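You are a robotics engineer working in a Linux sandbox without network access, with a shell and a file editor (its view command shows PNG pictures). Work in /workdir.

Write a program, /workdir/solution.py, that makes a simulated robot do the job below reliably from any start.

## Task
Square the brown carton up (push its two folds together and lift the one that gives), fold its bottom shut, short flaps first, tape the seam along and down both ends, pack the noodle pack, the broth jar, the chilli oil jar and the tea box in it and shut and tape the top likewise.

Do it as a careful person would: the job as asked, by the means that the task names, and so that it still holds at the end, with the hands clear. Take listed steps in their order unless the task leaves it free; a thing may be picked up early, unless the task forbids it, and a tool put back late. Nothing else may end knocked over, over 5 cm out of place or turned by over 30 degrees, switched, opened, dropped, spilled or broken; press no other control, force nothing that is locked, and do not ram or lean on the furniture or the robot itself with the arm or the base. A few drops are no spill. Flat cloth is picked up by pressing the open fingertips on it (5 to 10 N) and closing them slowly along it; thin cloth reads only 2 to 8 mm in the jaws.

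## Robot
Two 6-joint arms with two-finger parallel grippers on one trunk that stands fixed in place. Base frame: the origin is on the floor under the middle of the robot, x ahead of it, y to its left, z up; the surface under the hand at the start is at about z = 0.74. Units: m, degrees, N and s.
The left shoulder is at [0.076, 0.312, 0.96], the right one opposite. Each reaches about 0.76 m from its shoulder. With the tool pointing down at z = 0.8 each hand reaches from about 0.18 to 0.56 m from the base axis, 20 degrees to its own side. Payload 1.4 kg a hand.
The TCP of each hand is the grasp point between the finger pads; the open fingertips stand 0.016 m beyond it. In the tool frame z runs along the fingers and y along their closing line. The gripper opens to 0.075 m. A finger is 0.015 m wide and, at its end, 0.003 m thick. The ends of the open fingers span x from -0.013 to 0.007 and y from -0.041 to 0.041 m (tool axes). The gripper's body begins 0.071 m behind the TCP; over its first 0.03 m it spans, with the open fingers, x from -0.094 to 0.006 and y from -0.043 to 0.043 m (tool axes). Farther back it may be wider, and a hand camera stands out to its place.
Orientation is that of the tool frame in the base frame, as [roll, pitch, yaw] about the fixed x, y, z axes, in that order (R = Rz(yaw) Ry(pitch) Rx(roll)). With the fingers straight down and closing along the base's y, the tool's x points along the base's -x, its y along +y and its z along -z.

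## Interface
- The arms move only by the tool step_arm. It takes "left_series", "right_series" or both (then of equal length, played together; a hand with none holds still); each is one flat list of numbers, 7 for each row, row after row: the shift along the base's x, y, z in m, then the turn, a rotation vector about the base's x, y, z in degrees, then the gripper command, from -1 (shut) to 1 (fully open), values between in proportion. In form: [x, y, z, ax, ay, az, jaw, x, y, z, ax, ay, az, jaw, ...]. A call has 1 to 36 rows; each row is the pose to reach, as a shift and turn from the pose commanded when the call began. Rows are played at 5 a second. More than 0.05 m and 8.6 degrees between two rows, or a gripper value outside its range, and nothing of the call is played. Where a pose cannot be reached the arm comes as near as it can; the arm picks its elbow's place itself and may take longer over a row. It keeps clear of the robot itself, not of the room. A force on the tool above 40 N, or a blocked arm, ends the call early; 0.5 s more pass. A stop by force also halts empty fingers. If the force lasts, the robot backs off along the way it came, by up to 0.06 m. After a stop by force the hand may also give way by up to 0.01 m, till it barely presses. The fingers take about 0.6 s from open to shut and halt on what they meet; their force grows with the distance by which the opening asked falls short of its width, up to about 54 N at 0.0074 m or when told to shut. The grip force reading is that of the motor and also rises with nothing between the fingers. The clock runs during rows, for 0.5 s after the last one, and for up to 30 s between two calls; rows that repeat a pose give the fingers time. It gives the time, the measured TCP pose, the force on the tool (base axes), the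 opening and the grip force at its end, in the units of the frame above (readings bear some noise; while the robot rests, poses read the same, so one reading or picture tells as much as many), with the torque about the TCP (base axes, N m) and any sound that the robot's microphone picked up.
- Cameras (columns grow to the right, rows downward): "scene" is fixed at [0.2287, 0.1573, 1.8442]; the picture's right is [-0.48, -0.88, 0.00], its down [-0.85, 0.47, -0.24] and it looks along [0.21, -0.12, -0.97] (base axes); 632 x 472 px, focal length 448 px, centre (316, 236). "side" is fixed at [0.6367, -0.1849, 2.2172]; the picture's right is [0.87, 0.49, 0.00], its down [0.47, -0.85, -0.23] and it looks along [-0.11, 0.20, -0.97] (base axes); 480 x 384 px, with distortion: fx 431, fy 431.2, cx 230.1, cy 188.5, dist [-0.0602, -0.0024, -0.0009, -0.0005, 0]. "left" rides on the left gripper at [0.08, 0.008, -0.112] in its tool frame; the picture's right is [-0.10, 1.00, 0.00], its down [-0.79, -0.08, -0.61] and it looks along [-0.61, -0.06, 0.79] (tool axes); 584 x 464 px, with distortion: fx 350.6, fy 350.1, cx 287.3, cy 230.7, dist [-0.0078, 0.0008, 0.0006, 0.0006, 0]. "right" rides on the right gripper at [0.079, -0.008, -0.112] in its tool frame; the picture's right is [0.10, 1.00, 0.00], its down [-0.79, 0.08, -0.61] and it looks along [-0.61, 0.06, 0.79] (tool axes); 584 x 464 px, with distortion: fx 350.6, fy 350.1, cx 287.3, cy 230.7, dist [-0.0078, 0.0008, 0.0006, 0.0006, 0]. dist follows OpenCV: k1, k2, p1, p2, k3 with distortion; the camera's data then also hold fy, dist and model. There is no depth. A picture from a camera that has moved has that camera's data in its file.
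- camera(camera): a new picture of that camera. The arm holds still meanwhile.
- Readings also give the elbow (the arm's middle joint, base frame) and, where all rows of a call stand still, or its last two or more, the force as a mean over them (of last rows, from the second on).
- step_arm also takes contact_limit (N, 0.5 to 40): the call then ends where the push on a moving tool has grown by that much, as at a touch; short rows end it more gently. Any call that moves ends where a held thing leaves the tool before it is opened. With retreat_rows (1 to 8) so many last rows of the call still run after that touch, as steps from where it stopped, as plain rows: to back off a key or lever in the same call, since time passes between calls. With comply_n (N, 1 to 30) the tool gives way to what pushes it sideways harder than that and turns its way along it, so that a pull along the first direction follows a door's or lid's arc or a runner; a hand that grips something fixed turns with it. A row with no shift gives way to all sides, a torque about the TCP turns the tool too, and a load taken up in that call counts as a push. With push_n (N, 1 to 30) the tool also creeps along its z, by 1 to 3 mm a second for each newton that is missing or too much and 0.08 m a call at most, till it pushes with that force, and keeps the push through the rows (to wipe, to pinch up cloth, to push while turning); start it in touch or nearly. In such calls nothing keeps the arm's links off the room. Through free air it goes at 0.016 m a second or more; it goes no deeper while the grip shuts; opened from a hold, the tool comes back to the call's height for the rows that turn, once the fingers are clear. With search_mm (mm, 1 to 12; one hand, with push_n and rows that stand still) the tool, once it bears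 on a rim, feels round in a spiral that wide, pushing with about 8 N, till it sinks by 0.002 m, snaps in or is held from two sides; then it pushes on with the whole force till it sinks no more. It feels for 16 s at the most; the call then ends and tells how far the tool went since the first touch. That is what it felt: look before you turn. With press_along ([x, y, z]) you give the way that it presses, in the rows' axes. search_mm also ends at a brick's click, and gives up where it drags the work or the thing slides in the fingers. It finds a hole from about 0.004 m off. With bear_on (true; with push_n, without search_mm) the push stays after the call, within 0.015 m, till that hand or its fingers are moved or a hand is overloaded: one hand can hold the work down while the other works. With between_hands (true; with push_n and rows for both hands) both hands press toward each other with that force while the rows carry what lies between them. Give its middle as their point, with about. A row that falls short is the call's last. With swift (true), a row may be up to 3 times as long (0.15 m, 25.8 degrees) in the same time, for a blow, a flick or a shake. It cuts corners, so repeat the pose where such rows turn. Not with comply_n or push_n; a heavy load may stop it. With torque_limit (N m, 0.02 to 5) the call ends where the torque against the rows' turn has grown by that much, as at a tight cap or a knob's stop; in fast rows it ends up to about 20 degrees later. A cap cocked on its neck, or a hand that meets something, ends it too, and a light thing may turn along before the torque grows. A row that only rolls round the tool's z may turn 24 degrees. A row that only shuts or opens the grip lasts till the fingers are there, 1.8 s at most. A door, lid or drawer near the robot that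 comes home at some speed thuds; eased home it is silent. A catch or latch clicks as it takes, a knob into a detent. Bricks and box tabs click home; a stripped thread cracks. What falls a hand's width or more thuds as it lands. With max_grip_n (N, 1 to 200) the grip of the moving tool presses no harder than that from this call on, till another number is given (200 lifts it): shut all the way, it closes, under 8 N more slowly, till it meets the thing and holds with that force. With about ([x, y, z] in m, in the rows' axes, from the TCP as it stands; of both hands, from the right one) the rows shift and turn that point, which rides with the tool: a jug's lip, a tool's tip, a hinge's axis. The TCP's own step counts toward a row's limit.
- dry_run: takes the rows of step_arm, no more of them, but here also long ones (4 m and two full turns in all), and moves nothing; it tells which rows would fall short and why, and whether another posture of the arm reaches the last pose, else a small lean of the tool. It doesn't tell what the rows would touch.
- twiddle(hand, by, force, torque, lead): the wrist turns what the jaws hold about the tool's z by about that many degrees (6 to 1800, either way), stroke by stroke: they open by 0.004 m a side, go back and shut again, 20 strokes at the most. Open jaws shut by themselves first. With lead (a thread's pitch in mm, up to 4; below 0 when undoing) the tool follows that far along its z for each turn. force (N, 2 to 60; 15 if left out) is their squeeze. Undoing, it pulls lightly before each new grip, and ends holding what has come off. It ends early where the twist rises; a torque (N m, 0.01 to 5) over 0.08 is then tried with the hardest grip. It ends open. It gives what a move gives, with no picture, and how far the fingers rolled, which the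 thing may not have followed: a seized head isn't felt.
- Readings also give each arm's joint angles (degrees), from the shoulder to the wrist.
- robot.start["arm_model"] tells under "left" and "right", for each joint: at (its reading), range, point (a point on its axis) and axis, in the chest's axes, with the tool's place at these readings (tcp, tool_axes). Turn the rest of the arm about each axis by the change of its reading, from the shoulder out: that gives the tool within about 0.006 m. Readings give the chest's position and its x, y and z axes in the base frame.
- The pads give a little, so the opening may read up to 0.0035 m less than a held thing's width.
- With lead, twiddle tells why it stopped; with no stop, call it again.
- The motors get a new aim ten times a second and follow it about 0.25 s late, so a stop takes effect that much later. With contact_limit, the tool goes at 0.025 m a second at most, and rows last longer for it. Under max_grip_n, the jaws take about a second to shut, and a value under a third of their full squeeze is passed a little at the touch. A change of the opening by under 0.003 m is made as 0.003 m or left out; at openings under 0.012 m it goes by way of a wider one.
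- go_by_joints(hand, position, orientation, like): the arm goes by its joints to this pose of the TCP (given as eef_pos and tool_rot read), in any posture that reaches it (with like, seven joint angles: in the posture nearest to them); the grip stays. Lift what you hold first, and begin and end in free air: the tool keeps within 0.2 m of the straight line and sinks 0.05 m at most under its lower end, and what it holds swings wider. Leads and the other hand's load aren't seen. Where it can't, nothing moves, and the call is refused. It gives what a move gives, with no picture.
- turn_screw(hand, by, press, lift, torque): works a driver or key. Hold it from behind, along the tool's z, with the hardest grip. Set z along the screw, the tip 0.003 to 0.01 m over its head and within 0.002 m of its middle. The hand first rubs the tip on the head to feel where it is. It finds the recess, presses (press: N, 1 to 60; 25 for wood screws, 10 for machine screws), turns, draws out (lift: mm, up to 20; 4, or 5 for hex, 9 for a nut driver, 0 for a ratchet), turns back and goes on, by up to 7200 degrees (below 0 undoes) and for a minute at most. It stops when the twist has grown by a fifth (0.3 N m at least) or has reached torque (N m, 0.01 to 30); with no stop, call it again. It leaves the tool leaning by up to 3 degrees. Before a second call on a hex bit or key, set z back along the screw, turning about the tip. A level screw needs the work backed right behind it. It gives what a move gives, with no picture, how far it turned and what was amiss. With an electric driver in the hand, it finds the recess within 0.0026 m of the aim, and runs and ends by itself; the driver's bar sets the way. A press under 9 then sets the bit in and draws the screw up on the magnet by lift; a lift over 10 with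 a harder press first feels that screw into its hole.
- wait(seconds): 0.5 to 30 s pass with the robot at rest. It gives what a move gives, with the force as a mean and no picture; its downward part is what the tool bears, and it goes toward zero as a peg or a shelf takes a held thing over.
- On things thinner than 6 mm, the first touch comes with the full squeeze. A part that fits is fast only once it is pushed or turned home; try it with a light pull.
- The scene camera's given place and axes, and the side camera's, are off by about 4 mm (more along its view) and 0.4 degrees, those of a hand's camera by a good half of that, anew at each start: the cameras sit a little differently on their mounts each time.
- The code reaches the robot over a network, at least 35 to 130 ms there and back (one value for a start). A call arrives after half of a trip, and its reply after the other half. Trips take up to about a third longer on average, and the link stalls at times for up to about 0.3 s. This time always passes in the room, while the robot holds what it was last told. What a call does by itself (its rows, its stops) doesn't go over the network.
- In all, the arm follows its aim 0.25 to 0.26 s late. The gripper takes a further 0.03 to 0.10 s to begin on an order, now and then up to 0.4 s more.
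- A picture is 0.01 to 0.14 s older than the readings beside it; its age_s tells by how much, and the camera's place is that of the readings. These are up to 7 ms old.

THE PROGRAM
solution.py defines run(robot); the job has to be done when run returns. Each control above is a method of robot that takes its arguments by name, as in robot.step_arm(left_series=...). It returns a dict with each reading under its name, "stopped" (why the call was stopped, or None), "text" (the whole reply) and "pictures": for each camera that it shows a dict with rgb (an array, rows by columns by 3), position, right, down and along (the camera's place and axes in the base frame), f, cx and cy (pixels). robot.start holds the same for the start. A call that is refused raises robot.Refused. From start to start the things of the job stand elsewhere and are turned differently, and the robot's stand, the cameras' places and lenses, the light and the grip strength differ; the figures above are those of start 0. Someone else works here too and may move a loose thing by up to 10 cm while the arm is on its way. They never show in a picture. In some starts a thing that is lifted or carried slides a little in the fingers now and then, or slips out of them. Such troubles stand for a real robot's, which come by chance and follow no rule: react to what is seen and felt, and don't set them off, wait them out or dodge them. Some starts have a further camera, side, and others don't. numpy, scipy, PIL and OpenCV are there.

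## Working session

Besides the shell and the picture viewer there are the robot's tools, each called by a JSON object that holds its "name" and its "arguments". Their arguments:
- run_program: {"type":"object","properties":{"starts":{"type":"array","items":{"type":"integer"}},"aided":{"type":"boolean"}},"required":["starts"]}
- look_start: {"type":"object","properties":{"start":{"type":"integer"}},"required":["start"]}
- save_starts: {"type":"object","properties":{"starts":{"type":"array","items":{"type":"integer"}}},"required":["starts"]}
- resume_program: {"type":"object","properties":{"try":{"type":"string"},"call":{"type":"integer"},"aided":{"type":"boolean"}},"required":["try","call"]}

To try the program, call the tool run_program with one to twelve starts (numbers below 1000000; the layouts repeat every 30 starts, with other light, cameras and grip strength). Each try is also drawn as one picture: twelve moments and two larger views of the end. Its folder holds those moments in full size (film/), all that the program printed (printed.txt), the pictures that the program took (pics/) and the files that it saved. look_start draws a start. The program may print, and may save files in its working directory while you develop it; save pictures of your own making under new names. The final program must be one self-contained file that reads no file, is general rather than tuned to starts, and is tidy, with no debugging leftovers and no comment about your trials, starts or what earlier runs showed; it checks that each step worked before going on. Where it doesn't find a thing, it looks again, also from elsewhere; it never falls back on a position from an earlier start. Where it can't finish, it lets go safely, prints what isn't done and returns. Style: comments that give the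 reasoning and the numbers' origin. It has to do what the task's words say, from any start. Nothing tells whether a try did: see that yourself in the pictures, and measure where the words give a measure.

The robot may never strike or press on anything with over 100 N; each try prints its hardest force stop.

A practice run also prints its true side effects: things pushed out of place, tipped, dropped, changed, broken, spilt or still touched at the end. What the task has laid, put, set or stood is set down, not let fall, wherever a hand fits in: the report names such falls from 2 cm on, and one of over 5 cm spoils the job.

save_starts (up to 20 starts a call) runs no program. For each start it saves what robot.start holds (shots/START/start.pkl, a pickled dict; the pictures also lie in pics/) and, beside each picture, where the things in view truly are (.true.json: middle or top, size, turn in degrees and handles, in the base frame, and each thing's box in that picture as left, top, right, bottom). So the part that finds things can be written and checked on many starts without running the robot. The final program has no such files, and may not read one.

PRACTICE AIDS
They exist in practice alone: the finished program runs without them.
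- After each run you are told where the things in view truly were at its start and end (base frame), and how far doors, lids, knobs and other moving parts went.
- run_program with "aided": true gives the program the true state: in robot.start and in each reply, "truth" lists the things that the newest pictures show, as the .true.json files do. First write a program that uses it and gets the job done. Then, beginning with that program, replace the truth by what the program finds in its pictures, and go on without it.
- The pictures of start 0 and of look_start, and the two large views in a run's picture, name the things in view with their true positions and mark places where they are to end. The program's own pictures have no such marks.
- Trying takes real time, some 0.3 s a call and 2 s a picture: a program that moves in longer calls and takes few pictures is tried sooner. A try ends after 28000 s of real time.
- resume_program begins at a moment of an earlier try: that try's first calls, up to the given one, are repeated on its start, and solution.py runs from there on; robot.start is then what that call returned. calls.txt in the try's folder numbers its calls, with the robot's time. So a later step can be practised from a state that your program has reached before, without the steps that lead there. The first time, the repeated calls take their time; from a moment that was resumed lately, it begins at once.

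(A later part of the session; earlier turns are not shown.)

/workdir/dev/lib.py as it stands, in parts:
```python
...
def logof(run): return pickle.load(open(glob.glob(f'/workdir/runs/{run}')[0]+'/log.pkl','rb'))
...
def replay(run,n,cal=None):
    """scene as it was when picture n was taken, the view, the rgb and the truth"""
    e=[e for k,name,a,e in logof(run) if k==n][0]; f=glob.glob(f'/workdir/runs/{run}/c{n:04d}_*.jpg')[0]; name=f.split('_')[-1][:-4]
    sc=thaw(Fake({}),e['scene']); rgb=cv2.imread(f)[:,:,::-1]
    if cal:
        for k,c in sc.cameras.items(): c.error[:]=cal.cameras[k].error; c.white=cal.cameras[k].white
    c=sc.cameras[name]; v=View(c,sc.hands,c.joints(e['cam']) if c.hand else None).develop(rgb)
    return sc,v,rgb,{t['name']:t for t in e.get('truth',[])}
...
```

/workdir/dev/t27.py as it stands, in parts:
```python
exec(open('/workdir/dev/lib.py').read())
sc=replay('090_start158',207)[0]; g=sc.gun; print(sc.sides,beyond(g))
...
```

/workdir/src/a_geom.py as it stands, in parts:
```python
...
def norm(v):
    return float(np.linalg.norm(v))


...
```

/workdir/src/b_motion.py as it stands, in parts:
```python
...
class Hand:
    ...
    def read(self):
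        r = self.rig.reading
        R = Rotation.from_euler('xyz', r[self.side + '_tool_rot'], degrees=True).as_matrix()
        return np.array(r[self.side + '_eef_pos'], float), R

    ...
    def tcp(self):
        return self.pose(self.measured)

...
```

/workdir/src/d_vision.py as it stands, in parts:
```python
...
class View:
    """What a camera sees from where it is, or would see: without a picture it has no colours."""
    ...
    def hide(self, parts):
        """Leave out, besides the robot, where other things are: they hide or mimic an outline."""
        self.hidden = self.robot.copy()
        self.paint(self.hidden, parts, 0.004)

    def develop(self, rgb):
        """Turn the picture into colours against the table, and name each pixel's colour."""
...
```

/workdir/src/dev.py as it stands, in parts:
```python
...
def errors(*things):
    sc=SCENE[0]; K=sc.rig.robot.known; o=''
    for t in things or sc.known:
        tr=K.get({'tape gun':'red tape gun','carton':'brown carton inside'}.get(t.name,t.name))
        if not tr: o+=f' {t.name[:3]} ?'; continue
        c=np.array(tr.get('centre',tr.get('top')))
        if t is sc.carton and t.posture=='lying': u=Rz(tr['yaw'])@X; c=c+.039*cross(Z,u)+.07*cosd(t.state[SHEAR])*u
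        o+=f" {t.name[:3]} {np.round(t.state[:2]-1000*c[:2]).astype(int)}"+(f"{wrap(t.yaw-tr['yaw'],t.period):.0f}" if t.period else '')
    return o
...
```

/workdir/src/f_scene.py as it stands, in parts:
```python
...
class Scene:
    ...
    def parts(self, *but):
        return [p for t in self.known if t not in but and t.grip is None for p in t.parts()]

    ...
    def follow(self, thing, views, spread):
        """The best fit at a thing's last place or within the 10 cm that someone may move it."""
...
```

```bash
cd /workdir && awk '/== longs/,/== taped/' runs/090_start153/notes.txt | grep -v "^\[" | cut -c1-170; echo ......; awk '/== tlongs/,0' runs/090_start153/notes.txt | grep -v "^\[" | cut -c1-170 | head -70
```

```text
== longs call 223 t=449 cpu=25
(225) bottom up [479, -64, -32, 90, 51, 103, 50, 93, 0, 0, 0, 0] shear 92 in [0.481, -0.068, 0.896] -32.0 bb=54 fb=53 lb=99 rb=99 sup 0.84 n158 d[0.8 0.8 0.3 0. ]
(235) bottom up [488, -43, -27, 90, 51, 103, 50, 93, 0, 0, 0, 0] shear 87 in [0.485, -0.04, 0.896] -26.0 bb=54 fb=53 lb=99 rb=99 sup 0.73 n280 d[0.9 0.4 0.2 0. ]
gauge [ 2.867  2.004 -5.824  0.     0.     0.   ] 0.9 56 [1.243 1.079 0.713 0.    0.    0.   ]
(256) bottom up [487, -42, -26, 90, 51, 103, 50, 93, 0, 0, 0, 0] shear 87 in [0.485, -0.04, 0.896] -26.0 bb=54 fb=53 lb=99 rb=99 sup 0.72 n357 d[0.7 0.8 0.2 0. ]
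gauge [ 1.506  0.089 -0.036  0.     0.     0.   ] 0.76 29 [0.866 1.229 0.995 0.    0.    0.   ]
(271) bottom up [487, -42, -27, 90, 51, 103, 50, 93, 0, 0, 0, 0] shear 87 in [0.485, -0.04, 0.896] -26.0 bb=54 fb=53 lb=99 rb=99 sup 0.72 n358 d[0.7 0.8 0.2 0. ]
gauge [-0.604  0.243 -0.928  0.     0.     0.   ] 0.87 33 [0.859 1.229 1.036 0.    0.    0.   ]
gauge [ 0.     0.     0.    -0.787  3.026 -7.457] 0.52 43 [0.    0.    0.    0.777 0.98  1.353]
gun e(s,l,z) [2 8 0] roller 4 handle [-1 -1  0] tilt 90 aside 2.4
(283) astride |l [ 0.451 -0.03   0.906] e[ 0 -6  1] F[ -0.3   0.9 -12.1] w0.0336
(283) bottom up [487, -42, -27, 90, 51, 103, 50, 93, 0, 0, 0, 0] shear 87 in [0.485, -0.04, 0.896] -26.0 bb=91 fb=91 lb=99 rb=99
-122,-5,-61 F4.7,2.2 gun e(s,l,z) [-3  4 -2] roller -2 handle [ 1 -1  0] tilt 89  87 in [0.485, -0.04, 0.896] -26.0 bb=91 fb=91 lb=99 rb=99
-121,-1,4 F4.7,-0.3 R gun e(s,l,z) [-4  5 -1] roller 4 handle [ 1 -1 -1] tilt 90  87 in [0.485, -0.04, 0.896] -26.0 bb=91 fb=91 lb=99 rb=99
-67,-4,18 F0.6,-7.0 R R gun e(s,l,z) [0 6 0] roller 5 handle [ 0 -2  1] tilt 90  87 in [0.485, -0.041, 0.896] -26.0 bb=91 fb=91 lb=99 rb=99
92,-5,15 F2.9,-5.6 R R R gun e(s,l,z) [-3  5  1] roller 1 handle [ 0 -1 -1] tilt 89  87 in [0.485, -0.041, 0.896] -26.0 bb=91 fb=91 lb=99 rb=99
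88,-18,23 F3.7,-0.3 R SNAP gun e(s,l,z) [ 1  6 -2] roller -8 handle [ 0 -3  0] tilt 92  87 in [0.486, -0.042, 0.896] -25.0 bb=91 fb=90 lb=99 rb=99
(302) bottom up [488, -44, -26, 90, 51, 103, 50, 93, 0, 0, 0, 0] shear 87 in [0.486, -0.042, 0.896] -25.0 bb=91 fb=90 lb=99 rb=99 sup 0.69 n340 d[0.7 0.8 0.2 0. ]
sight side 1.0
taped False 1.0 (303) bottom up [488, -44, -26, 90, 51, 103, 50, 93, 0, 0, 0, 0] shear 87 in [0.486, -0.042, 0.896] -25.0 bb=91 fb=90 lb=99 rb=99
(305) bottom up [488, -44, -26, 90, 51, 103, 50, 93, 0, 0, 0, 0] shear 87 in [0.486, -0.042, 0.896] -25.0 bb=91 fb=90 lb=99 rb=99 sup 0.68 n337 d[0.7 0.8 0.2 0. ]
gauge [ 0.741 -0.209  0.028  0.     0.     0.   ] 0.76 28 [0.939 1.26  1.029 0.    0.    0.   ]
(318) bottom up [488, -44, -26, 90, 51, 103, 50, 93, 0, 0, 0, 0] shear 87 in [0.486, -0.042, 0.896] -25.0 bb=91 fb=90 lb=99 rb=99 sup 0.68 n339 d[0.7 0.8 0.2 0. ]
gauge [-1.288 -0.258 -0.342  0.     0.     0.   ] 0.87 33 [0.866 1.231 1.055 0.    0.    0.   ]
gauge [ 0.     0.     0.    -0.713  2.953 -6.786] 0.6 51 [0.    0.    0.    0.763 1.041 1.786]
gun e(s,l,z) [ 1  7 -1] roller 1 handle [-1  0 -1] tilt 89 aside 2.3
(330) astride |l [ 0.438 -0.022  0.904] e[-14   5  -1] F[  3.6  -1.6 -15.8]
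(330) bottom up [488, -44, -26, 90, 51, 103, 50, 93, 0, 0, 0, 0] shear 87 in [0.486, -0.041, 0.896] -25.0 bb=91 fb=91 lb=99 rb=99
-121,-8,-64 F4.7,2.3 gun e(s,l,z) [-3  3 -1] roller -7 handle [1 0 0] tilt 89  87 in [0.486, -0.041, 0.896] -25.0 bb=91 fb=91 lb=99 rb=99
-117,3,12 F4.3,-1.4 R R gun e(s,l,z) [-3  4  0] roller 7 handle [ 1 -1 -1] tilt 90  87 in [0.486, -0.041, 0.896] -25.0 bb=91 fb=91 lb=99 rb=99
-67,-3,17 F0.7,-6.6 R gun e(s,l,z) [0 5 1] roller 1 handle [-1 -1  1] tilt 90  87 in [0.486, -0.041, 0.896] -25.0 bb=91 fb=91 lb=99 rb=99
93,-4,15 F2.8,-5.6 R R R gun e(s,l,z) [-2  4  1] roller -1 handle [ 0 -1 -1] tilt 89  87 in [0.488, -0.042, 0.896] -25.0 bb=91 fb=90 lb=99 rb=99
89,-18,20 F4.0,0.3 R gun e(s,l,z) [ 1  5 -1] roller -13 handle [ 0 -2 -1] tilt 91  87 in [0.488, -0.042, 0.896] -25.0 bb=91 fb=90 lb=99 rb=99
40,-14,15 F2.8,-4.7 R SNAP gun e(s,l,z) [0 4 3] roller -9 handle [ 0 -2 -1] tilt 95  87 in [0.488, -0.042, 0.896] -25.0 bb=91 fb=90 lb=99 rb=99
30,-9,17 F2.7,-3.6 R gun e(s,l,z) [0 4 2] roller -5 handle [ 0 -1  0] tilt 97  87 in [0.488, -0.042, 0.896] -25.0 bb=91 fb=90 lb=99 rb=99
24,-3,18 F1.6,-3.3 gun e(s,l,z) [2 5 1] roller 1 handle [ 0 -1 -1] tilt 97  87 in [0.488, -0.042, 0.896] -25.0 bb=91 fb=90 lb=99 rb=99
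16,3,18 F1.5,-2.8 gun e(s,l,z) [1 5 1] roller 8 handle [ 0 -2 -1] tilt 98  87 in [0.488, -0.042, 0.896] -25.0 bb=91 fb=90 lb=99 rb=99
7,11,17 F2.1,-1.8 gun e(s,l,z) [2 6 2] roller 16 handle [ 0 -1  0] tilt 99  87 in [0.488, -0.042, 0.896] -25.0 bb=91 fb=90 lb=99 rb=99
cut False
(352) bottom up [491, -44, -25, 90, 90, 90, 90, 90, 0, 0, 0, 0] shear 87 in [0.489, -0.042, 0.896] -25.0 bb=91 fb=90 lb=99 rb=99 sup 0.78 n360 d[0.7 0.8 0.2 0. ]
sight side 1.0
taped True 1.0 (353) bottom up [491, -44, -25, 90, 90, 90, 90, 90, 0, 0, 0, 0] shear 87 in [0.489, -0.042, 0.896] -25.0 bb=91 fb=90 lb=99 rb=99
== taped call 353 t=684 cpu=32
......
== tlongs call 711 t=1292 cpu=48
(713) upright [359, 1, -64, 90, 90, 90, 90, 90, 52, 91, 52, 89] shear 87 in [0.358, 0.005, 0.748] -64.0 bb=90 bt=53 fb=90 ft=53 lb=90 lt=89 rb=90 rt=89 sup 0.77 n262 d[0.
(724) upright [486, -42, -34, 90, 90, 90, 90, 90, 52, 91, 52, 89] shear 87 in [0.485, -0.039, 0.748] -34.0 bb=90 bt=52 fb=90 ft=53 lb=90 lt=89 rb=90 rt=89 sup 0.68 n236 d
gauge [-1.134  0.909 -7.93   0.     0.     0.   ] 0.94 31 [2.951 1.437 2.212 0.    0.    0.   ]
(748) upright [488, -40, -34, 90, 90, 90, 90, 90, 52, 91, 52, 89] shear 87 in [0.485, -0.039, 0.748] -34.0 bb=90 bt=52 ft=53 lb=90 lt=89 rb=90 rt=89 sup 0.76 n410 d[0.7 0
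gauge [ 1.059 -0.017 -0.319  0.     0.     0.   ] 0.9 35 [0.841 1.209 1.007 0.    0.    0.   ]
(761) upright [487, -41, -34, 90, 90, 90, 90, 90, 52, 91, 52, 89] shear 87 in [0.485, -0.039, 0.748] -34.0 bb=90 bt=52 fb=90 lb=90 lt=89 rb=90 rt=89 sup 0.82 n388 d[0.7 0
gauge [-0.92  -0.027 -0.932  0.     0.     0.   ] 0.76 29 [0.895 1.256 1.064 0.    0.    0.   ]
gauge [ 0.     0.     0.    -1.585  5.359 -3.592] 0.57 63 [0.    0.    0.    0.804 0.916 1.701]
gun e(s,l,z) [2 8 0] roller 4 handle [-2 -1  1] tilt 89 aside 3.5
(773) astride |l [ 0.449 -0.02   0.837] e[-5 -2  0] F[  1.1  -0.1 -12.8] w0.0342
(773) upright [487, -41, -34, 90, 90, 90, 90, 90, 52, 91, 52, 89] shear 87 in [0.485, -0.039, 0.748] -34.0 bb=90 bt=90 fb=90 ft=90 lb=90 lt=90 rb=90 rt=90
-122,-9,-38 F4.8,1.5 R gun e(s,l,z) [-3  4  0] roller -5 handle [ 0  0 -1] tilt 89  87 in [0.485, -0.039, 0.748] -34.0 bb=90 bt=90 fb=90 ft=90 lb=90 lt=90 rb=90 rt=90
-122,-3,-1 F4.8,0.8 R gun e(s,l,z) [-2  4 -1] roller 2 handle [ 0 -1  0] tilt 89  87 in [0.485, -0.039, 0.748] -34.0 bb=90 bt=90 fb=90 ft=90 lb=90 lt=90 rb=90 rt=90
-61,-7,17 F0.4,-7.3 R R gun e(s,l,z) [-1  6  2] roller -0 handle [ 1 -1  0] tilt 89  87 in [0.485, -0.039, 0.748] -34.0 bb=90 bt=90 fb=90 ft=90 lb=90 lt=90 rb=90 rt=90
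91,-8,16 F1.7,-6.3 R R R R gun e(s,l,z) [-3  4  0] roller -3 handle [ 0 -1 -1] tilt 89  87 in [0.485, -0.039, 0.748] -34.0 bb=90 bt=90 fb=90 ft=90 lb=90 lt=90 rb=90 rt=90
86,-20,19 F2.4,-0.9 R SNAP gun e(s,l,z) [-1  5 -1] roller -14 handle [ 0 -2 -1] tilt 90  87 in [0.486, -0.039, 0.748] -34.0 bb=90 bt=90 fb=90 ft=90 lb=90 lt=90 rb=90 rt=9
(791) upright [486, -41, -34, 90, 90, 90, 90, 90, 52, 91, 52, 89] shear 87 bt=90 fb=90 ft=90 lb=90 lt=90 rt=90 sup 0.75 n341 d[0.8 0.8 0.2 0. ]
sight side 1.0
taped False 1.0 (792) upright [486, -41, -34, 90, 90, 90, 90, 90, 52, 91, 52, 89] shear 87 bt=90 fb=90 ft=90 lb=90 lt=90 rt=90
(794) upright [487, -41, -34, 90, 90, 90, 90, 90, 52, 91, 52, 89] shear 87 bt=90 fb=90 ft=90 lb=90 lt=90 rt=90 sup 0.75 n344 d[0.7 0.8 0.2 0. ]
gauge [ 0.677 -0.684  0.246  0.     0.     0.   ] 0.87 34 [0.846 1.282 1.199 0.    0.    0.   ]
(808) upright [487, -41, -34, 90, 90, 90, 90, 90, 52, 91, 52, 89] shear 87 bt=90 fb=90 ft=90 lb=90 lt=90 rt=90 sup 0.73 n346 d[0.7 0.8 0.2 0. ]
gauge [-1.729 -0.301 -0.999  0.     0.     0.   ] 0.77 30 [0.85  1.264 1.149 0.    0.    0.   ]
gauge [ 0.     0.     0.    -2.706  2.917 -6.055] 0.57 63 [0.    0.    0.    0.8   0.935 1.53 ]
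gun e(s,l,z) [2 6 0] roller 6 handle [-1  0  0] tilt 90 aside 0.9
(820) astride |l [ 0.44  -0.013  0.836] e[-14   6  -1] F[  4.1  -2.4 -16.7] w0.0339
(820) upright [487, -41, -34, 90, 90, 90, 90, 90, 52, 91, 52, 89] shear 87 bt=90 fb=90 ft=90 lb=90 lt=90 rt=90
-122,-6,-39 F4.8,1.9 R gun e(s,l,z) [-3  3  1] roller -2 handle [ 1 -1 -1] tilt 89  87 bt=90 fb=90 ft=90 lb=90 lt=90 rt=90
-122,1,-2 F4.8,1.4 R gun e(s,l,z) [-2  3  0] roller 5 handle [0 0 0] tilt 89  87 bt=90 fb=90 ft=90 lb=90 lt=90 rt=90
-62,-4,16 F0.5,-6.9 R R gun e(s,l,z) [0 4 3] roller 0 handle [0 0 0] tilt 89  87 bt=90 fb=90 ft=90 lb=90 lt=90 rt=90
92,-6,15 F1.1,-6.6 R R R R gun e(s,l,z) [-3  3  1] roller -2 handle [ 0 -1 -1] tilt 88  87 bt=90 fb=90 ft=90 lb=90 lt=90 rt=90
85,-18,19 F2.7,-0.8 R SNAP gun e(s,l,z) [ 1  4 -1] roller -12 handle [ 0 -2  0] tilt 90  87 bt=90 fb=90 ft=90 lb=90 lt=90 rt=90
(837) upright [487, -41, -34, 90, 90, 90, 90, 90, 52, 91, 52, 89] shear 87 bt=90 fb=90 ft=90 lb=90 lt=90 rt=90 sup 0.74 n344 d[0.7 0.8 0.2 0. ]
sight side 1.0
taped False 1.0 (838) upright [487, -41, -34, 90, 90, 90, 90, 90, 52, 91, 52, 89] shear 87 bt=90 fb=90 ft=90 lb=90 lt=90 rt=90
(840) upright [487, -41, -34, 90, 90, 90, 90, 90, 52, 91, 52, 89] shear 87 bt=90 fb=90 ft=90 lb=90 lt=90 rt=90 sup 0.75 n348 d[0.7 0.8 0.2 0. ]
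gauge [ 0.611 -0.393 -0.287  0.     0.     0.   ] 0.89 34 [0.854 1.221 0.988 0.    0.    0.   ]
(851) upright [487, -41, -34, 90, 90, 90, 90, 90, 52, 91, 52, 89] shear 87 bt=90 fb=90 ft=90 lb=90 lt=90 rt=90 sup 0.75 n358 d[0.7 0.8 0.2 0. ]
gauge [-2.082 -0.161 -0.879  0.     0.     0.   ] 0.84 32 [0.895 1.246 1.029 0.    0.    0.   ]
gauge [ 0.     0.     0.    -2.976  3.    -4.502] 0.49 51 [0.    0.    0.    0.809 0.934 1.426]
gun e(s,l,z) [3 7 2] roller 6 handle [-1 -1  0] tilt 91 aside 0.0
(862) astride |l [ 0.44  -0.012  0.837] e[-14   6   0] F[  4.2  -2.5 -16.9]
(862) upright [487, -41, -34, 90, 90, 90, 90, 90, 52, 91, 52, 89] shear 87 bt=90 fb=90 ft=90 lb=90 lt=90 rt=90
-123,-2,-35 F4.7,1.4 R gun e(s,l,z) [-3  3  0] roller 1 handle [1 0 0] tilt 89  87 bt=90 fb=90 ft=90 lb=90 lt=90 rt=90
-123,1,-2 F4.8,1.1 R gun e(s,l,z) [-3  4  0] roller 7 handle [ 0 -1 -1] tilt 89  87 bt=90 fb=90 ft=90 lb=90 lt=90 rt=90
-61,-4,15 F0.4,-7.0 R R gun e(s,l,z) [0 5 3] roller 4 handle [ 0 -2  0] tilt 89  87 bt=90 fb=90 ft=90 lb=90 lt=90 rt=90
92,-4,16 F1.0,-6.6 R R R R gun e(s,l,z) [-3  4  0] roller 2 handle [ 0 -2  0] tilt 88  87 bt=90 fb=90 ft=90 lb=90 lt=90 rt=90
85,-18,19 F2.4,-0.9 R SNAP gun e(s,l,z) [ 0  4 -2] roller -12 handle [ 0 -1  0] tilt 90  87 bt=90 fb=90 ft=90 lb=90 lt=90 rt=90
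(880) upright [487, -41, -34, 90, 90, 90, 90, 90, 52, 91, 52, 89] shear 87 bt=90 fb=90 ft=90 lb=90 lt=90 rt=90 sup 0.76 n350 d[0.7 0.8 0.2 0. ]
sight side 1.0
taped False 1.0 (881) upright [487, -41, -34, 90, 90, 90, 90, 90, 52, 91, 52, 89] shear 87 bt=90 fb=90 ft=90 lb=90 lt=90 rt=90
(883) upright [487, -41, -34, 90, 90, 90, 90, 90, 52, 91, 52, 89] shear 87 bt=90 fb=90 ft=90 lb=90 lt=90 rt=90 sup 0.75 n350 d[0.7 0.8 0.2 0. ]
gauge [ 0.733 -0.676 -0.167  0.     0.     0.   ] 0.92 37 [0.833 1.23  1.076 0.    0.    0.   ]
(896) upright [488, -41, -34, 90, 90, 90, 90, 90, 52, 91, 52, 89] shear 87 bt=90 fb=90 ft=90 lb=90 lt=90 rt=90 sup 0.74 n366 d[0.7 0.8 0.2 0. ]
gauge [-1.724 -0.282 -1.163  0.     0.     0.   ] 0.82 32 [0.846 1.21  1.001 0.    0.    0.   ]
gauge [ 0.     0.     0.    -2.103  3.368 -4.201] 0.52 57 [0.    0.    0.    0.805 0.934 1.656]
gun e(s,l,z) [1 5 2] roller 3 handle [-1  0  0] tilt 89 aside 1.6
(908) astride |l [ 0.44  -0.011  0.835] e[-14   8  -2] F[  4.   -2.6 -16.7] w0.0339
(908) upright [488, -41, -34, 90, 90, 90, 90, 90, 52, 91, 52, 89] shear 87 bt=90 fb=90 ft=90 lb=90 lt=90 rt=90
-122,-1,-34 F4.7,1.7 gun e(s,l,z) [-3  3  0] roller 2 handle [ 0  0 -1] tilt 89  87 bt=90 fb=90 ft=90 lb=90 lt=90 rt=90
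-122,-1,-2 F4.8,1.0 R gun e(s,l,z) [-3  3  0] roller 3 handle [ 1  0 -1] tilt 89  87 bt=90 fb=90 ft=90 lb=90 lt=90 rt=90
-63,-5,16 F0.5,-6.9 R R gun e(s,l,z) [0 4 2] roller -1 handle [1 0 0] tilt 89  87 bt=90 fb=90 ft=90 lb=90 lt=90 rt=90
91,-6,16 F1.8,-6.2 R R R R gun e(s,l,z) [-3  3  1] roller -3 handle [ 0  0 -1] tilt 88  87 bt=90 fb=90 ft=90 lb=90 lt=90 rt=90
84,-20,18 F3.1,-0.6 R SNAP gun e(s,l,z) [ 0  3 -1] roller -14 handle [ 0 -1  0] tilt 90  87 bt=90 fb=90 ft=90 lb=90 lt=90 rt=90
(925) upright [487, -41, -34, 90, 90, 90, 90, 90, 52, 91, 52, 89] shear 87 bt=90 fb=90 ft=90 lb=90 lt=90 rt=90 sup 0.75 n341 d[0.8 0.8 0.2 0. ]
sight side 1.0
taped False 1.0 (926) upright [487, -41, -34, 90, 90, 90, 90, 90, 52, 91, 52, 89] shear 87 bt=90 fb=90 ft=90 lb=90 lt=90 rt=90
(928) upright [487, -41, -34, 90, 90, 90, 90, 90, 52, 91, 52, 89] shear 87 bt=90 fb=90 ft=90 lb=90 lt=90 rt=90 sup 0.75 n344 d[0.8 0.8 0.2 0. ]
gauge [ 0.827  0.035 -0.379  0.     0.     0.   ] 0.89 34 [0.881 1.235 1.021 0.    0.    0.   ]
```

```bash
cd /workdir && cat > dev/t28.py <<'EOF'
exec(open('/workdir/dev/lib.py').read())
# close looks before picks: wide against tight prior
for run in sys.argv[1:]:
    L=logof(run)
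    for i,(k,name,a,e) in enumerate(L):
        if name!='camera' or a['camera'] not in('left','right') or k<50: continue
        sc,v,rgb,T=replay(run,k); h=getattr(sc,a['camera'])
        if h.held: continue
        for t in sc.known:
            if t is sc.carton: continue
            if norm(h.tcp[0]-t.centre)<.13 and h.tcp[0][2]<.87 and (t is sc.gun or norm(h.tcp[0]-t.centre)<.09):
                v=View(v.camera,sc.hands,v.q); v.hide(sc.parts()); v.develop(rgb); v.hide(sc.parts(t))
                f=sc.follow(t,[v],t.spread); g=sc.follow(t,[v],t.spread/8); d=g.state-f.state
                if norm(d[:2])>1.2 or f.good!=g.good or abs(d[2])>1: print(run,k,t.name[:4],'wide',(f.state-t.state).round(1),f.good,f.doubt.round(1),f'{f.support:.2f} {f.count}','tight',(g.state-t.state).round(1),g.good,f'{g.support:.2f} {g.count}','true',(np.array(T[t.name if t is not sc.gun else 'red tape gun']['centre'][:2])*1000-t.state[:2]).round() if (t.name in T or t is sc.gun and 'red tape gun' in T) else '')
                else: print('.',end='')
EOF
(python3 dev/t28.py 090_start150 090_start151 090_start152 090_start154 090_start155 > /tmp/a.txt 2>&1 &); python3 dev/t28.py 090_start156 090_start157 090_start159 090_start160 090_start161; sleep 10; cat /tmp/a.txt
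```

```text
....090_start156 304 tape wide [-6.4 -6.7  1.9] False [12.2  3.9  0.8] 0.70 26 tight [ 0.9 -3.4  1.9] False 0.71 29 true [4. 1.]
090_start156 305 tape wide [-11.3  -7.8   2.3] False [11.4  3.7  0.8] 0.70 26 tight [ 1.3 -3.4  1.7] False 0.72 28 true [4. 1.]
090_start156 312 tape wide [-5.5 -4.5  0.3] False [36.6 16.   0.7] 1.00 38 tight [ 0.5 -1.6  0.5] False 0.92 33 true [5. 2.]
090_start156 325 tape wide [-2.6  0.3 -0.2] True [1.  1.  0.3] 0.67 29 tight [-4.4  0.8  0.5] True 0.83 34 true [5. 5.]
.090_start156 369 tape wide [-3.2  9.1  0.1] True [1.7 1.8 0.7] 0.88 37 tight [0.8 0.5 0.7] False 0.56 25 true [8. 7.]
090_start156 372 tape wide [-5.7  0.5  7.1] False [15.7  8.6 13.9] 0.37 7 tight [-0.4 -3.5  0.6] False 0.71 5 true [11. -2.]
....090_start156 649 tape wide [-8.2 -2.9 -0.4] True [1.9 2.4 0.6] 0.65 28 tight [-4.6  1.   0.2] True 0.76 32 true [2. 4.]
....090_start156 686 tape wide [ 0.3  0.9 -2.5] True [1.7 1.4 2.8] 0.83 19 tight [ 1.3  0.2 -0.5] True 1.00 17 true [10.  3.]
090_start156 724 tape wide [2.4 4.7 0. ] True [1.1 1.4 0.5] 0.80 40 tight [ 1.9  3.4 -0.3] True 0.81 39 true [11.  9.]
090_start156 729 tape wide [1.7 7.8 2.1] True [1.6 2.6 0.7] 0.67 28 tight [-0.2  1.4  0.7] True 0.61 25 true [8. 4.]
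090_start156 735 tape wide [4.6 8.9 2.1] True [1.3 2.  0.5] 0.86 37 tight [2.5 4.2 1. ] True 0.60 26 true [10.  7.]
...090_start157 217 tape wide [-5.   1.7  0.6] False [39.7  5.   0.9] 0.97 30 tight [-0.1  0.4  0.3] False 1.00 34 true [ 2. -2.]
090_start157 218 tape wide [-3.9  1.5  0.6] False [39.7  4.9  0.9] 0.94 29 tight [-0.1  0.3  0.3] False 1.00 34 true [ 2. -2.]
090_start157 225 tape wide [-6.6  1.7 -0.5] False [39.6  5.   0.8] 0.80 33 tight [-0.1  1.  -0.4] False 1.00 35 true [ 6. -2.]
..090_start157 284 tape wide [-0.4 -3.6  0.1] False [ 1.6 40.   0.6] 1.00 40 tight [ 0.1 -0.1 -0.1] False 1.00 41 true [6. 5.]
090_start157 285 tape wide [-0.3 -3.6  0.1] False [ 1.6 40.   0.6] 1.00 40 tight [-0.  -0.1 -0. ] False 1.00 42 true [6. 5.]
090_start157 291 tape wide [-1.2 -5.9  0.6] False [ 1.7 39.9  0.8] 1.00 35 tight [-0.4 -0.2  0.2] False 1.00 34 true [ 6. -5.]
.....090_start157 572 tape wide [-8.4  3.2  0.7] True [2.1 2.1 0.6] 0.73 30 tight [-6.1  3.9  0.8] True 0.74 31 true [-3.  1.]
090_start157 578 tape wide [9.  5.3 0.5] True [1.7 1.8 0.6] 1.00 40 tight [ 5.8  2.8 -0.1] True 0.95 38 true [11.  1.]
...090_start157 639 tape wide [4.3 6.2 0.5] True [1.8 2.5 0.5] 0.91 32 tight [2.6 3.2 0. ] True 0.85 29 true [ 7. -0.]
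090_start157 645 tape wide [-0.9  4.8  0.8] True [1.4 2.2 0.5] 1.00 36 tight [-1.2  3.2  0.4] True 1.00 36 true [ 2. -2.]
090_start159 53 tape wide [-1.2 -3.1 -1.8] False [4.2 1.6 0.8] 0.62 23 tight [ 0.5 -2.2 -1.4] True 0.62 23 true [3. 5.]
.090_start159 77 brot wide [-77.2 -24.6   0. ] True [0.8 1.7 0. ] 0.89 25 tight [0. 0. 0.] False 0.00 0 true [-80. -20.]
....090_start159 251 tape wide [-1.5 -0.8  0.7] False [39.4  6.9  0.7] 0.72 28 tight [-0.2 -1.1  0.6] False 0.74 31 true [ 6. -1.]
090_start159 255 tape wide [-3.2  2.8  1.4] False [39.5  6.4  1. ] 0.44 15 tight [-0.2 -0.7 -0.4] False 0.50 16 true [-1.  3.]
...090_start159 318 tape wide [ 1.7 -1.5 -2.6] True [1.9 1.  2.8] 1.00 17 tight [ 0.2 -1.3 -0.3] True 1.00 17 true [-4.  3.]
...090_start160 50 tape wide [ 14.3 -14.9   0.6] False [5.3 2.5 1.1] 0.72 28 tight [ 1.2 -6.   2.1] True 0.53 17 true [ 4. -3.]
090_start160 56 tape wide [ 9.  -5.9 -0.6] True [2.4 1.3 0.8] 1.00 37 tight [ 4.7 -5.  -1.1] True 0.54 20 true [ 8. -1.]
..090_start160 213 tape wide [21.5 -4.8 -0.7] False [5.3 2.2 0.9] 0.97 38 tight [ 3.5 -1.9 -0.2] True 0.54 19 true [8. 1.]
090_start160 215 tape wide [21.3 -4.1 -0.3] False [5.3 2.3 0.9] 0.97 38 tight [ 3.5 -2.  -0.2] True 0.54 19 true [8. 1.]
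090_start160 220 tape wide [13.8 -3.   0.7] True [2.3 1.4 0.7] 0.97 37 tight [ 5.4 -3.9 -0.6] True 0.89 33 true [11.  1.]
.............090_start160 591 tape wide [-1.7  0.5  1.7] False [1.5 2.9 4. ] 0.67 12 tight [-1.3 -0.3  0.2] False 0.75 12 true [1. 6.]
.090_start160 606 tape wide [-1.7 -1.5  1.8] True [2.7 0.8 3.4] 1.00 15 tight [-0.3 -1.5  0.1] False 1.00 14 true [ 3. -0.]
.090_start160 641 tape wide [ -8.  -14.   -1.3] False [2.9 5.3 1. ] 0.68 25 tight [-0.5 -3.6  0.9] False 0.44 15 true [2. 1.]
090_start160 642 tape wide [ -9.4 -15.3  -2. ] False [2.7 5.1 1. ] 0.85 33 tight [-0.6 -3.6  0.9] False 0.47 16 true [2. 1.]
090_start160 649 tape wide [ 1.1 -9.7  1.4] True [1.2 2.5 0.7] 0.79 31 tight [ 0.5 -3.   0.4] True 0.59 23 true [8. 0.]
...090_start161 91 brot wide [8.5 0.7 0. ] True [1.5 1.2 0. ] 0.65 32 tight [7.2 0.4 0. ] True 0.67 33 true [-5. -3.]
090_start161 235 tape wide [ 3.2 -3.3  2.4] False [9.4 3.1 0.4] 1.00 43 tight [ 1.8 -3.5  2.4] False 1.00 43 true [-1. -6.]
.090_start161 243 tape wide [-2.4 -4.4 -0.4] False [37.6 13.4  0.6] 1.00 37 tight [ 0.9 -2.8 -0.3] False 1.00 34 true [-1. -2.]
..090_start161 299 tape wide [-1.  -2.7  0.3] False [ 7.2 39.3  0.5] 1.00 39 tight [-1.1 -0.2  0.2] False 1.00 40 true [-6.  5.]
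090_start161 300 tape wide [-0.7 -2.2  0.1] False [ 7.2 39.4  0.5] 1.00 38 tight [-1.  -0.2  0.1] False 1.00 40 true [-6.  5.]
090_start161 305 tape wide [ 0.8 -3.6  0.1] False [ 7.3 39.3  0.6] 1.00 35 tight [ 0.1 -0.1  0.2] False 1.00 34 true [-3. -1.]
...090_start161 441 chil wide [ -0.8 -10.1   0. ] True [1.1 1.3 0. ] 0.95 39 tight [-0.7 -8.5  0. ] True 0.98 40 true [-3. -6.]
.090_start161 586 tape wide [-0.7 -3.3 -0.4] False [39.4  6.7  0.5] 1.00 39 tight [ 0.4 -2.6 -0.2] False 1.00 42 true [-1. -1.]
090_start161 587 tape wide [-1.5 -3.3 -0.4] False [39.4  6.8  0.5] 1.00 40 tight [ 0.4 -2.7 -0.3] False 1.00 42 true [-1. -1.]
090_start161 594 tape wide [-2.9 -5.3 -0.9] False [39.3  7.1  0.5] 1.00 37 tight [ 0.6 -3.9 -0.5] False 1.00 34 true [-1. -3.]
...090_start161 656 tape wide [14.1 10.1 -0.9] True [3.8 3.1 0.6] 0.98 40 tight [3.9 3.6 0. ] True 0.86 30 true [-1. -2.]
090_start161 662 tape wide [17.3  9.6  0.6] True [4.  3.2 0.7] 0.97 38 tight [5.4 2.4 1.5] True 0.86 31 true [-1. -2.]
090_start161 668 tape wide [16.7 11.6  1.1] True [3.8 3.2 0.6] 0.97 39 tight [2.  0.4 1.3] True 0.85 29 true [-1. -2.]
090_start161 674 tape wide [16.4 11.5  1. ] True [3.9 3.2 0.6] 1.00 38 tight [2.  0.5 1.3] True 0.85 29 true [-1. -2.]
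090_start161 680 tape wide [15.  10.2  1.1] True [3.9 3.1 0.7] 1.00 38 tight [8.  2.2 0.2] True 0.87 33 true [-1. -2.]
090_start161 687 tape wide [17.2  9.8  0.5] True [3.9 3.2 0.7] 0.97 39 tight [5.4 2.7 1.5] True 0.79 27 true [-1. -2.]
090_start161 693 tape wide [14.5  9.6  1.2] True [3.8 3.1 0.7] 1.00 37 tight [5.  3.1 1.8] True 0.86 32 true [-1. -2.]
090_start161 698 tape wide [14.7 10.8  1.2] True [4.  3.2 0.6] 1.00 36 tight [ 1.4 -0.1  1. ] True 0.85 29 true [-1. -2.]
.090_start150 59 chil wide [-1.2 -2.   0. ] False [10.1  8.   0. ] 0.89 17 tight [ 0.3 -0.8  0. ] True 0.89 17 true [ 7. -2.]
.090_start150 60 chil wide [-2.  -2.6  0. ] False [10.1  8.   0. ] 0.89 17 tight [ 0.2 -0.8  0. ] True 0.89 17 true [ 7. -2.]
090_start150 192 tape wide [22.8 -2.9  2.2] False [5.  1.9 0.7] 1.00 35 tight [-0.3 -1.4  1.3] False 0.82 27 true [ 5. -2.]
090_start150 194 tape wide [10.2  2.7  4.3] True [3.  1.6 0.7] 0.58 21 tight [ 2.  -1.7  1.3] True 0.84 32 true [ 5. -2.]
090_start150 200 tape wide [8.7 2.2 1.5] True [2.  1.2 0.5] 0.98 42 tight [4.5 0.8 0.5] True 0.95 39 true [ 5. -1.]
090_start150 213 tape wide [-4.   0.8  0.2] True [1.2 1.1 0.5] 0.93 37 tight [-2.8  0.3 -0.3] True 1.00 40 true [1. 4.]
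.090_start150 264 tape wide [1.  2.1 0.7] False [ 1.9 11.4  0.6] 1.00 38 tight [1.6 0.2 0.4] False 1.00 40 true [4. 8.]
090_start150 265 tape wide [ 3.  -6.6  0.3] False [ 7.5 39.2  0.5] 1.00 42 tight [1.5 0.2 0.4] False 1.00 40 true [4. 8.]
090_start150 270 tape wide [ 0.9 -7.9 -0.1] False [ 7.6 39.2  0.7] 1.00 36 tight [-0.4 -0.2 -0.1] False 1.00 32 true [ 5. -4.]
........090_start150 568 tape wide [5.8 9.2 0.6] True [2.  1.8 0.6] 0.97 36 tight [ 1.  6. -0.] True 0.89 34 true [5. 6.]
...090_start150 626 tape wide [14.9 11.2 -0.8] True [3.7 3.3 0.7] 0.97 38 tight [1.9 2.9 0.6] True 0.81 29 true [5. 2.]
090_start150 632 tape wide [1.7 4.2 2.7] True [1.7 2.5 0.7] 0.92 34 tight [0.8 1.3 1.9] True 0.89 33 true [4. 1.]
090_start150 638 tape wide [10.   5.5 -0.5] True [1.3 1.9 0.5] 1.00 42 tight [ 7.3  2.  -1.1] True 0.90 36 true [10.  2.]
090_start151 52 tape wide [24.9  1.4 -1.2] False [5.  2.2 0.8] 0.93 39 tight [ 9.6 -0.6  0.1] True 0.64 25 true [-6. -0.]
090_start151 54 tape wide [25.3  0.9 -1.5] False [5.  2.3 0.8] 0.93 39 tight [ 9.5 -0.7  0.2] True 0.64 25 true [-6. -0.]
090_start151 58 tape wide [9.1 5.5 0.7] True [1.8 1.7 0.6] 0.90 37 tight [ 4.8  2.2 -0.4] True 0.90 38 true [-6.  6.]
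.090_start151 78 chil wide [-0.2 -5.   0. ] True [1.2 1.2 0. ] 0.84 31 tight [ 0.7 -3.9  0. ] True 0.92 34 true [-5. -0.]
.090_start151 263 tape wide [-3.  -0.3 -0.3] False [39.3  7.4  0.5] 1.00 39 tight [-0.2 -0.9 -0.4] False 1.00 42 true [-7.  5.]
090_start151 264 tape wide [-3.3 -0.2 -0.4] False [39.3  7.4  0.5] 1.00 39 tight [-0.2 -0.8 -0.4] False 1.00 42 true [-7.  5.]
090_start151 268 tape wide [-4.6 -0.5 -0.5] False [39.3  7.   0.6] 1.00 37 tight [-0.3 -0.9 -0.4] False 1.00 34 true [-5.  4.]
.090_start151 286 tape wide [-3.6 -2.   2.5] True [1.7 0.8 2.4] 0.82 18 tight [-1.8 -2.2 -0.1] True 1.00 19 true [-10.   2.]
..090_start151 382 nood wide [ 5.8 -0.4 -0.6] True [2.3 1.5 0.7] 0.59 33 tight [ 4.5  0.1 -0.3] True 0.55 31 true [-6.  1.]
....090_start151 504 chil wide [-8.8  3.7  0. ] True [1.1 1.3 0. ] 0.83 34 tight [-8.1  2.4  0. ] True 0.80 33 true [-17.  12.]
....090_start151 664 tape wide [-1.8 -0.6  2. ] True [1.8 0.8 2.4] 1.00 20 tight [-0.7 -0.7  0.4] True 1.00 18 true [-9.  3.]
.090_start151 707 tape wide [ 3.4  1.8 -0.1] False [12.8 37.9  0.6] 0.80 33 tight [ 1.9 -0.6 -0.4] False 0.76 32 true [-8.  2.]
090_start151 708 tape wide [ 3.4  1.6 -0.1] False [12.8 37.9  0.6] 0.80 33 tight [ 1.9 -0.6 -0.4] False 0.79 33 true [-8.  2.]
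090_start151 714 tape wide [4.1 5.  0.8] False [13.2 37.7  0.6] 1.00 37 tight [ 1.6 -0.4  0.6] False 1.00 33 true [-9. -1.]
....090_start152 246 tape wide [ 6.  -5.8 -1.1] True [2.6 1.4 0.5] 0.79 27 tight [34.3 -8.5 -0.9] True 0.63 29 true [-8. -7.]
090_start152 252 tape wide [-21.9   6.7   2.4] True [2.6 1.2 0.5] 0.75 24 tight [ 0.8 -0.2  0.4] True 0.53 20 true [-36.   6.]
.090_start152 264 tape wide [ 3.9  4.6 -1.6] False [12.6  3.9  1.2] 0.47 20 tight [ 0.3  3.  -1.4] False 0.44 19 true [-9.  1.]
...090_start152 324 tape wide [ 16.9 -15.3   1.4] True [1.4 1.2 0.4] 0.61 23 tight [ 15.1 -14.7   1.1] True 0.59 22 true [ 3. -5.]
090_start152 330 tape wide [-5.5  5.4 -0.2] False [6.1 3.2 0.6] 0.72 21 tight [-0.5  2.6  0.1] True 0.66 19 true [-2.  5.]
....090_start152 596 tape wide [10.4  0.3  0.6] True [2.9 1.4 0.5] 0.82 28 tight [38.  -4.3 -0.1] True 0.61 27 true [-3.  1.]
090_start152 599 tape wide [7.6 6.6 2.3] True [3.1 1.4 0.5] 0.86 25 tight [0.8 3.9 1. ] True 0.75 21 true [-11.   2.]
.090_start152 617 tape wide [-2.8 -2.6  2.1] True [1.9 1.  2.8] 0.71 17 tight [-0.7 -2.7 -0.4] True 1.00 15 true [ 3. -5.]
090_start152 651 tape wide [ -2.7 -14.1   2.1] True [1.6 2.9 0.5] 0.79 27 tight [ -1.1 -25.4   2.9] True 0.55 23 true [-1. -3.]
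090_start152 655 tape wide [ 4.6 -4.7  0.9] True [1.5 3.  0.5] 0.96 27 tight [ 3.2 -1.8  0.4] True 0.97 29 true [4. 9.]
090_start154 51 tape wide [-7.3  3.3  1.5] True [2.7 1.3 0.7] 0.64 25 tight [-11.5   1.7   1.2] True 0.64 25 true [-9.  5.]
090_start154 54 tape wide [ 5.5 -0.3  0.5] True [2.7 1.2 0.7] 0.59 24 tight [ 2.7 -0.4  0.1] True 0.59 24 true [-1.  2.]
..090_start154 232 tape wide [-2.5  2.6  0.7] False [39.4  6.8  0.7] 0.85 33 tight [ 0.   0.5 -0.3] False 1.00 41 true [-1.  2.]
090_start154 233 tape wide [-2.2  2.8  0.8] False [39.4  6.8  0.7] 0.77 30 tight [ 0.   0.5 -0.3] False 1.00 41 true [-1.  2.]
090_start154 237 tape wide [-5.3  0.9  0.5] False [39.4  6.7  0.9] 0.60 21 tight [-0.2 -0.7  0.1] False 0.48 16 true [-3.  2.]
.090_start154 251 tape wide [-1.  -2.  -1.3] True [1.9 0.9 2.6] 1.00 17 tight [-1.6 -1.8 -0.3] True 1.00 17 true [-5. -0.]
...................090_start154 720 tape wide [1.9 2.6 0.5] False [14.1 37.4  0.7] 1.00 39 tight [ 0.5 -0.1  0.2] False 1.00 41 true [-4. -1.]
090_start154 721 tape wide [1.4 3.  0.4] False [14.1 37.4  0.7] 1.00 39 tight [0.1 0.  0.3] False 1.00 41 true [-4. -1.]
090_start154 726 tape wide [4.5 7.  1. ] False [14.  37.4  0.8] 1.00 37 tight [0.2 0.1 0.1] False 0.73 24 true [-1.  5.]
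.090_start155 54 tape wide [11.4 -0.8  0.4] True [2.9 1.1 0.6] 0.81 30 tight [ 0.6 -1.3 -1.2] True 0.63 24 true [ 6. -2.]
...090_start155 214 tape wide [1.1 2.9 1.1] True [2.7 1.4 0.7] 0.82 32 tight [0.2 2.1 0.6] True 0.82 32 true [ 4. -1.]
090_start155 220 tape wide [ 7.  -0.7 -0. ] True [2.1 1.2 0.5] 0.83 34 tight [ 1.6 -1.7 -0.5] True 0.60 25 true [ 7. -3.]
.090_start155 236 tape wide [-1.2 -2.3 -1.3] True [2.  0.9 2.7] 1.00 16 tight [-1.9 -2.1 -0.1] True 1.00 16 true [ 2. -4.]
.....090_start155 413 chil wide [-2.4 -0.8  0. ] True [1.1 1.  0. ] 0.93 37 tight [-1.2 -0.8  0. ] True 0.95 39 true [ 1. -3.]
........090_start155 642 tape wide [ -7.5 -14.3  -0.9] True [1.9 1.6 0.6] 0.67 29 tight [-1.6 -1.9 -0.4] True 0.54 21 true [ 2. -3.]
090_start155 648 tape wide [-7.4 -9.  -0.6] False [2.5 6.1 0.7] 0.71 30 tight [-2.3 -0.4  0.1] True 0.55 21 true [2. 1.]
090_start155 649 tape wide [-6.5 -7.6 -0.5] False [2.6 6.2 0.7] 0.62 25 tight [-2.4 -0.3  0. ] True 0.58 22 true [2. 1.]
090_start155 654 tape wide [ 2.4  7.6 -0.4] True [1.4 3.5 0.6] 0.53 19 tight [ 0.6  1.7 -0.1] True 0.52 17 true [4. 2.]
```

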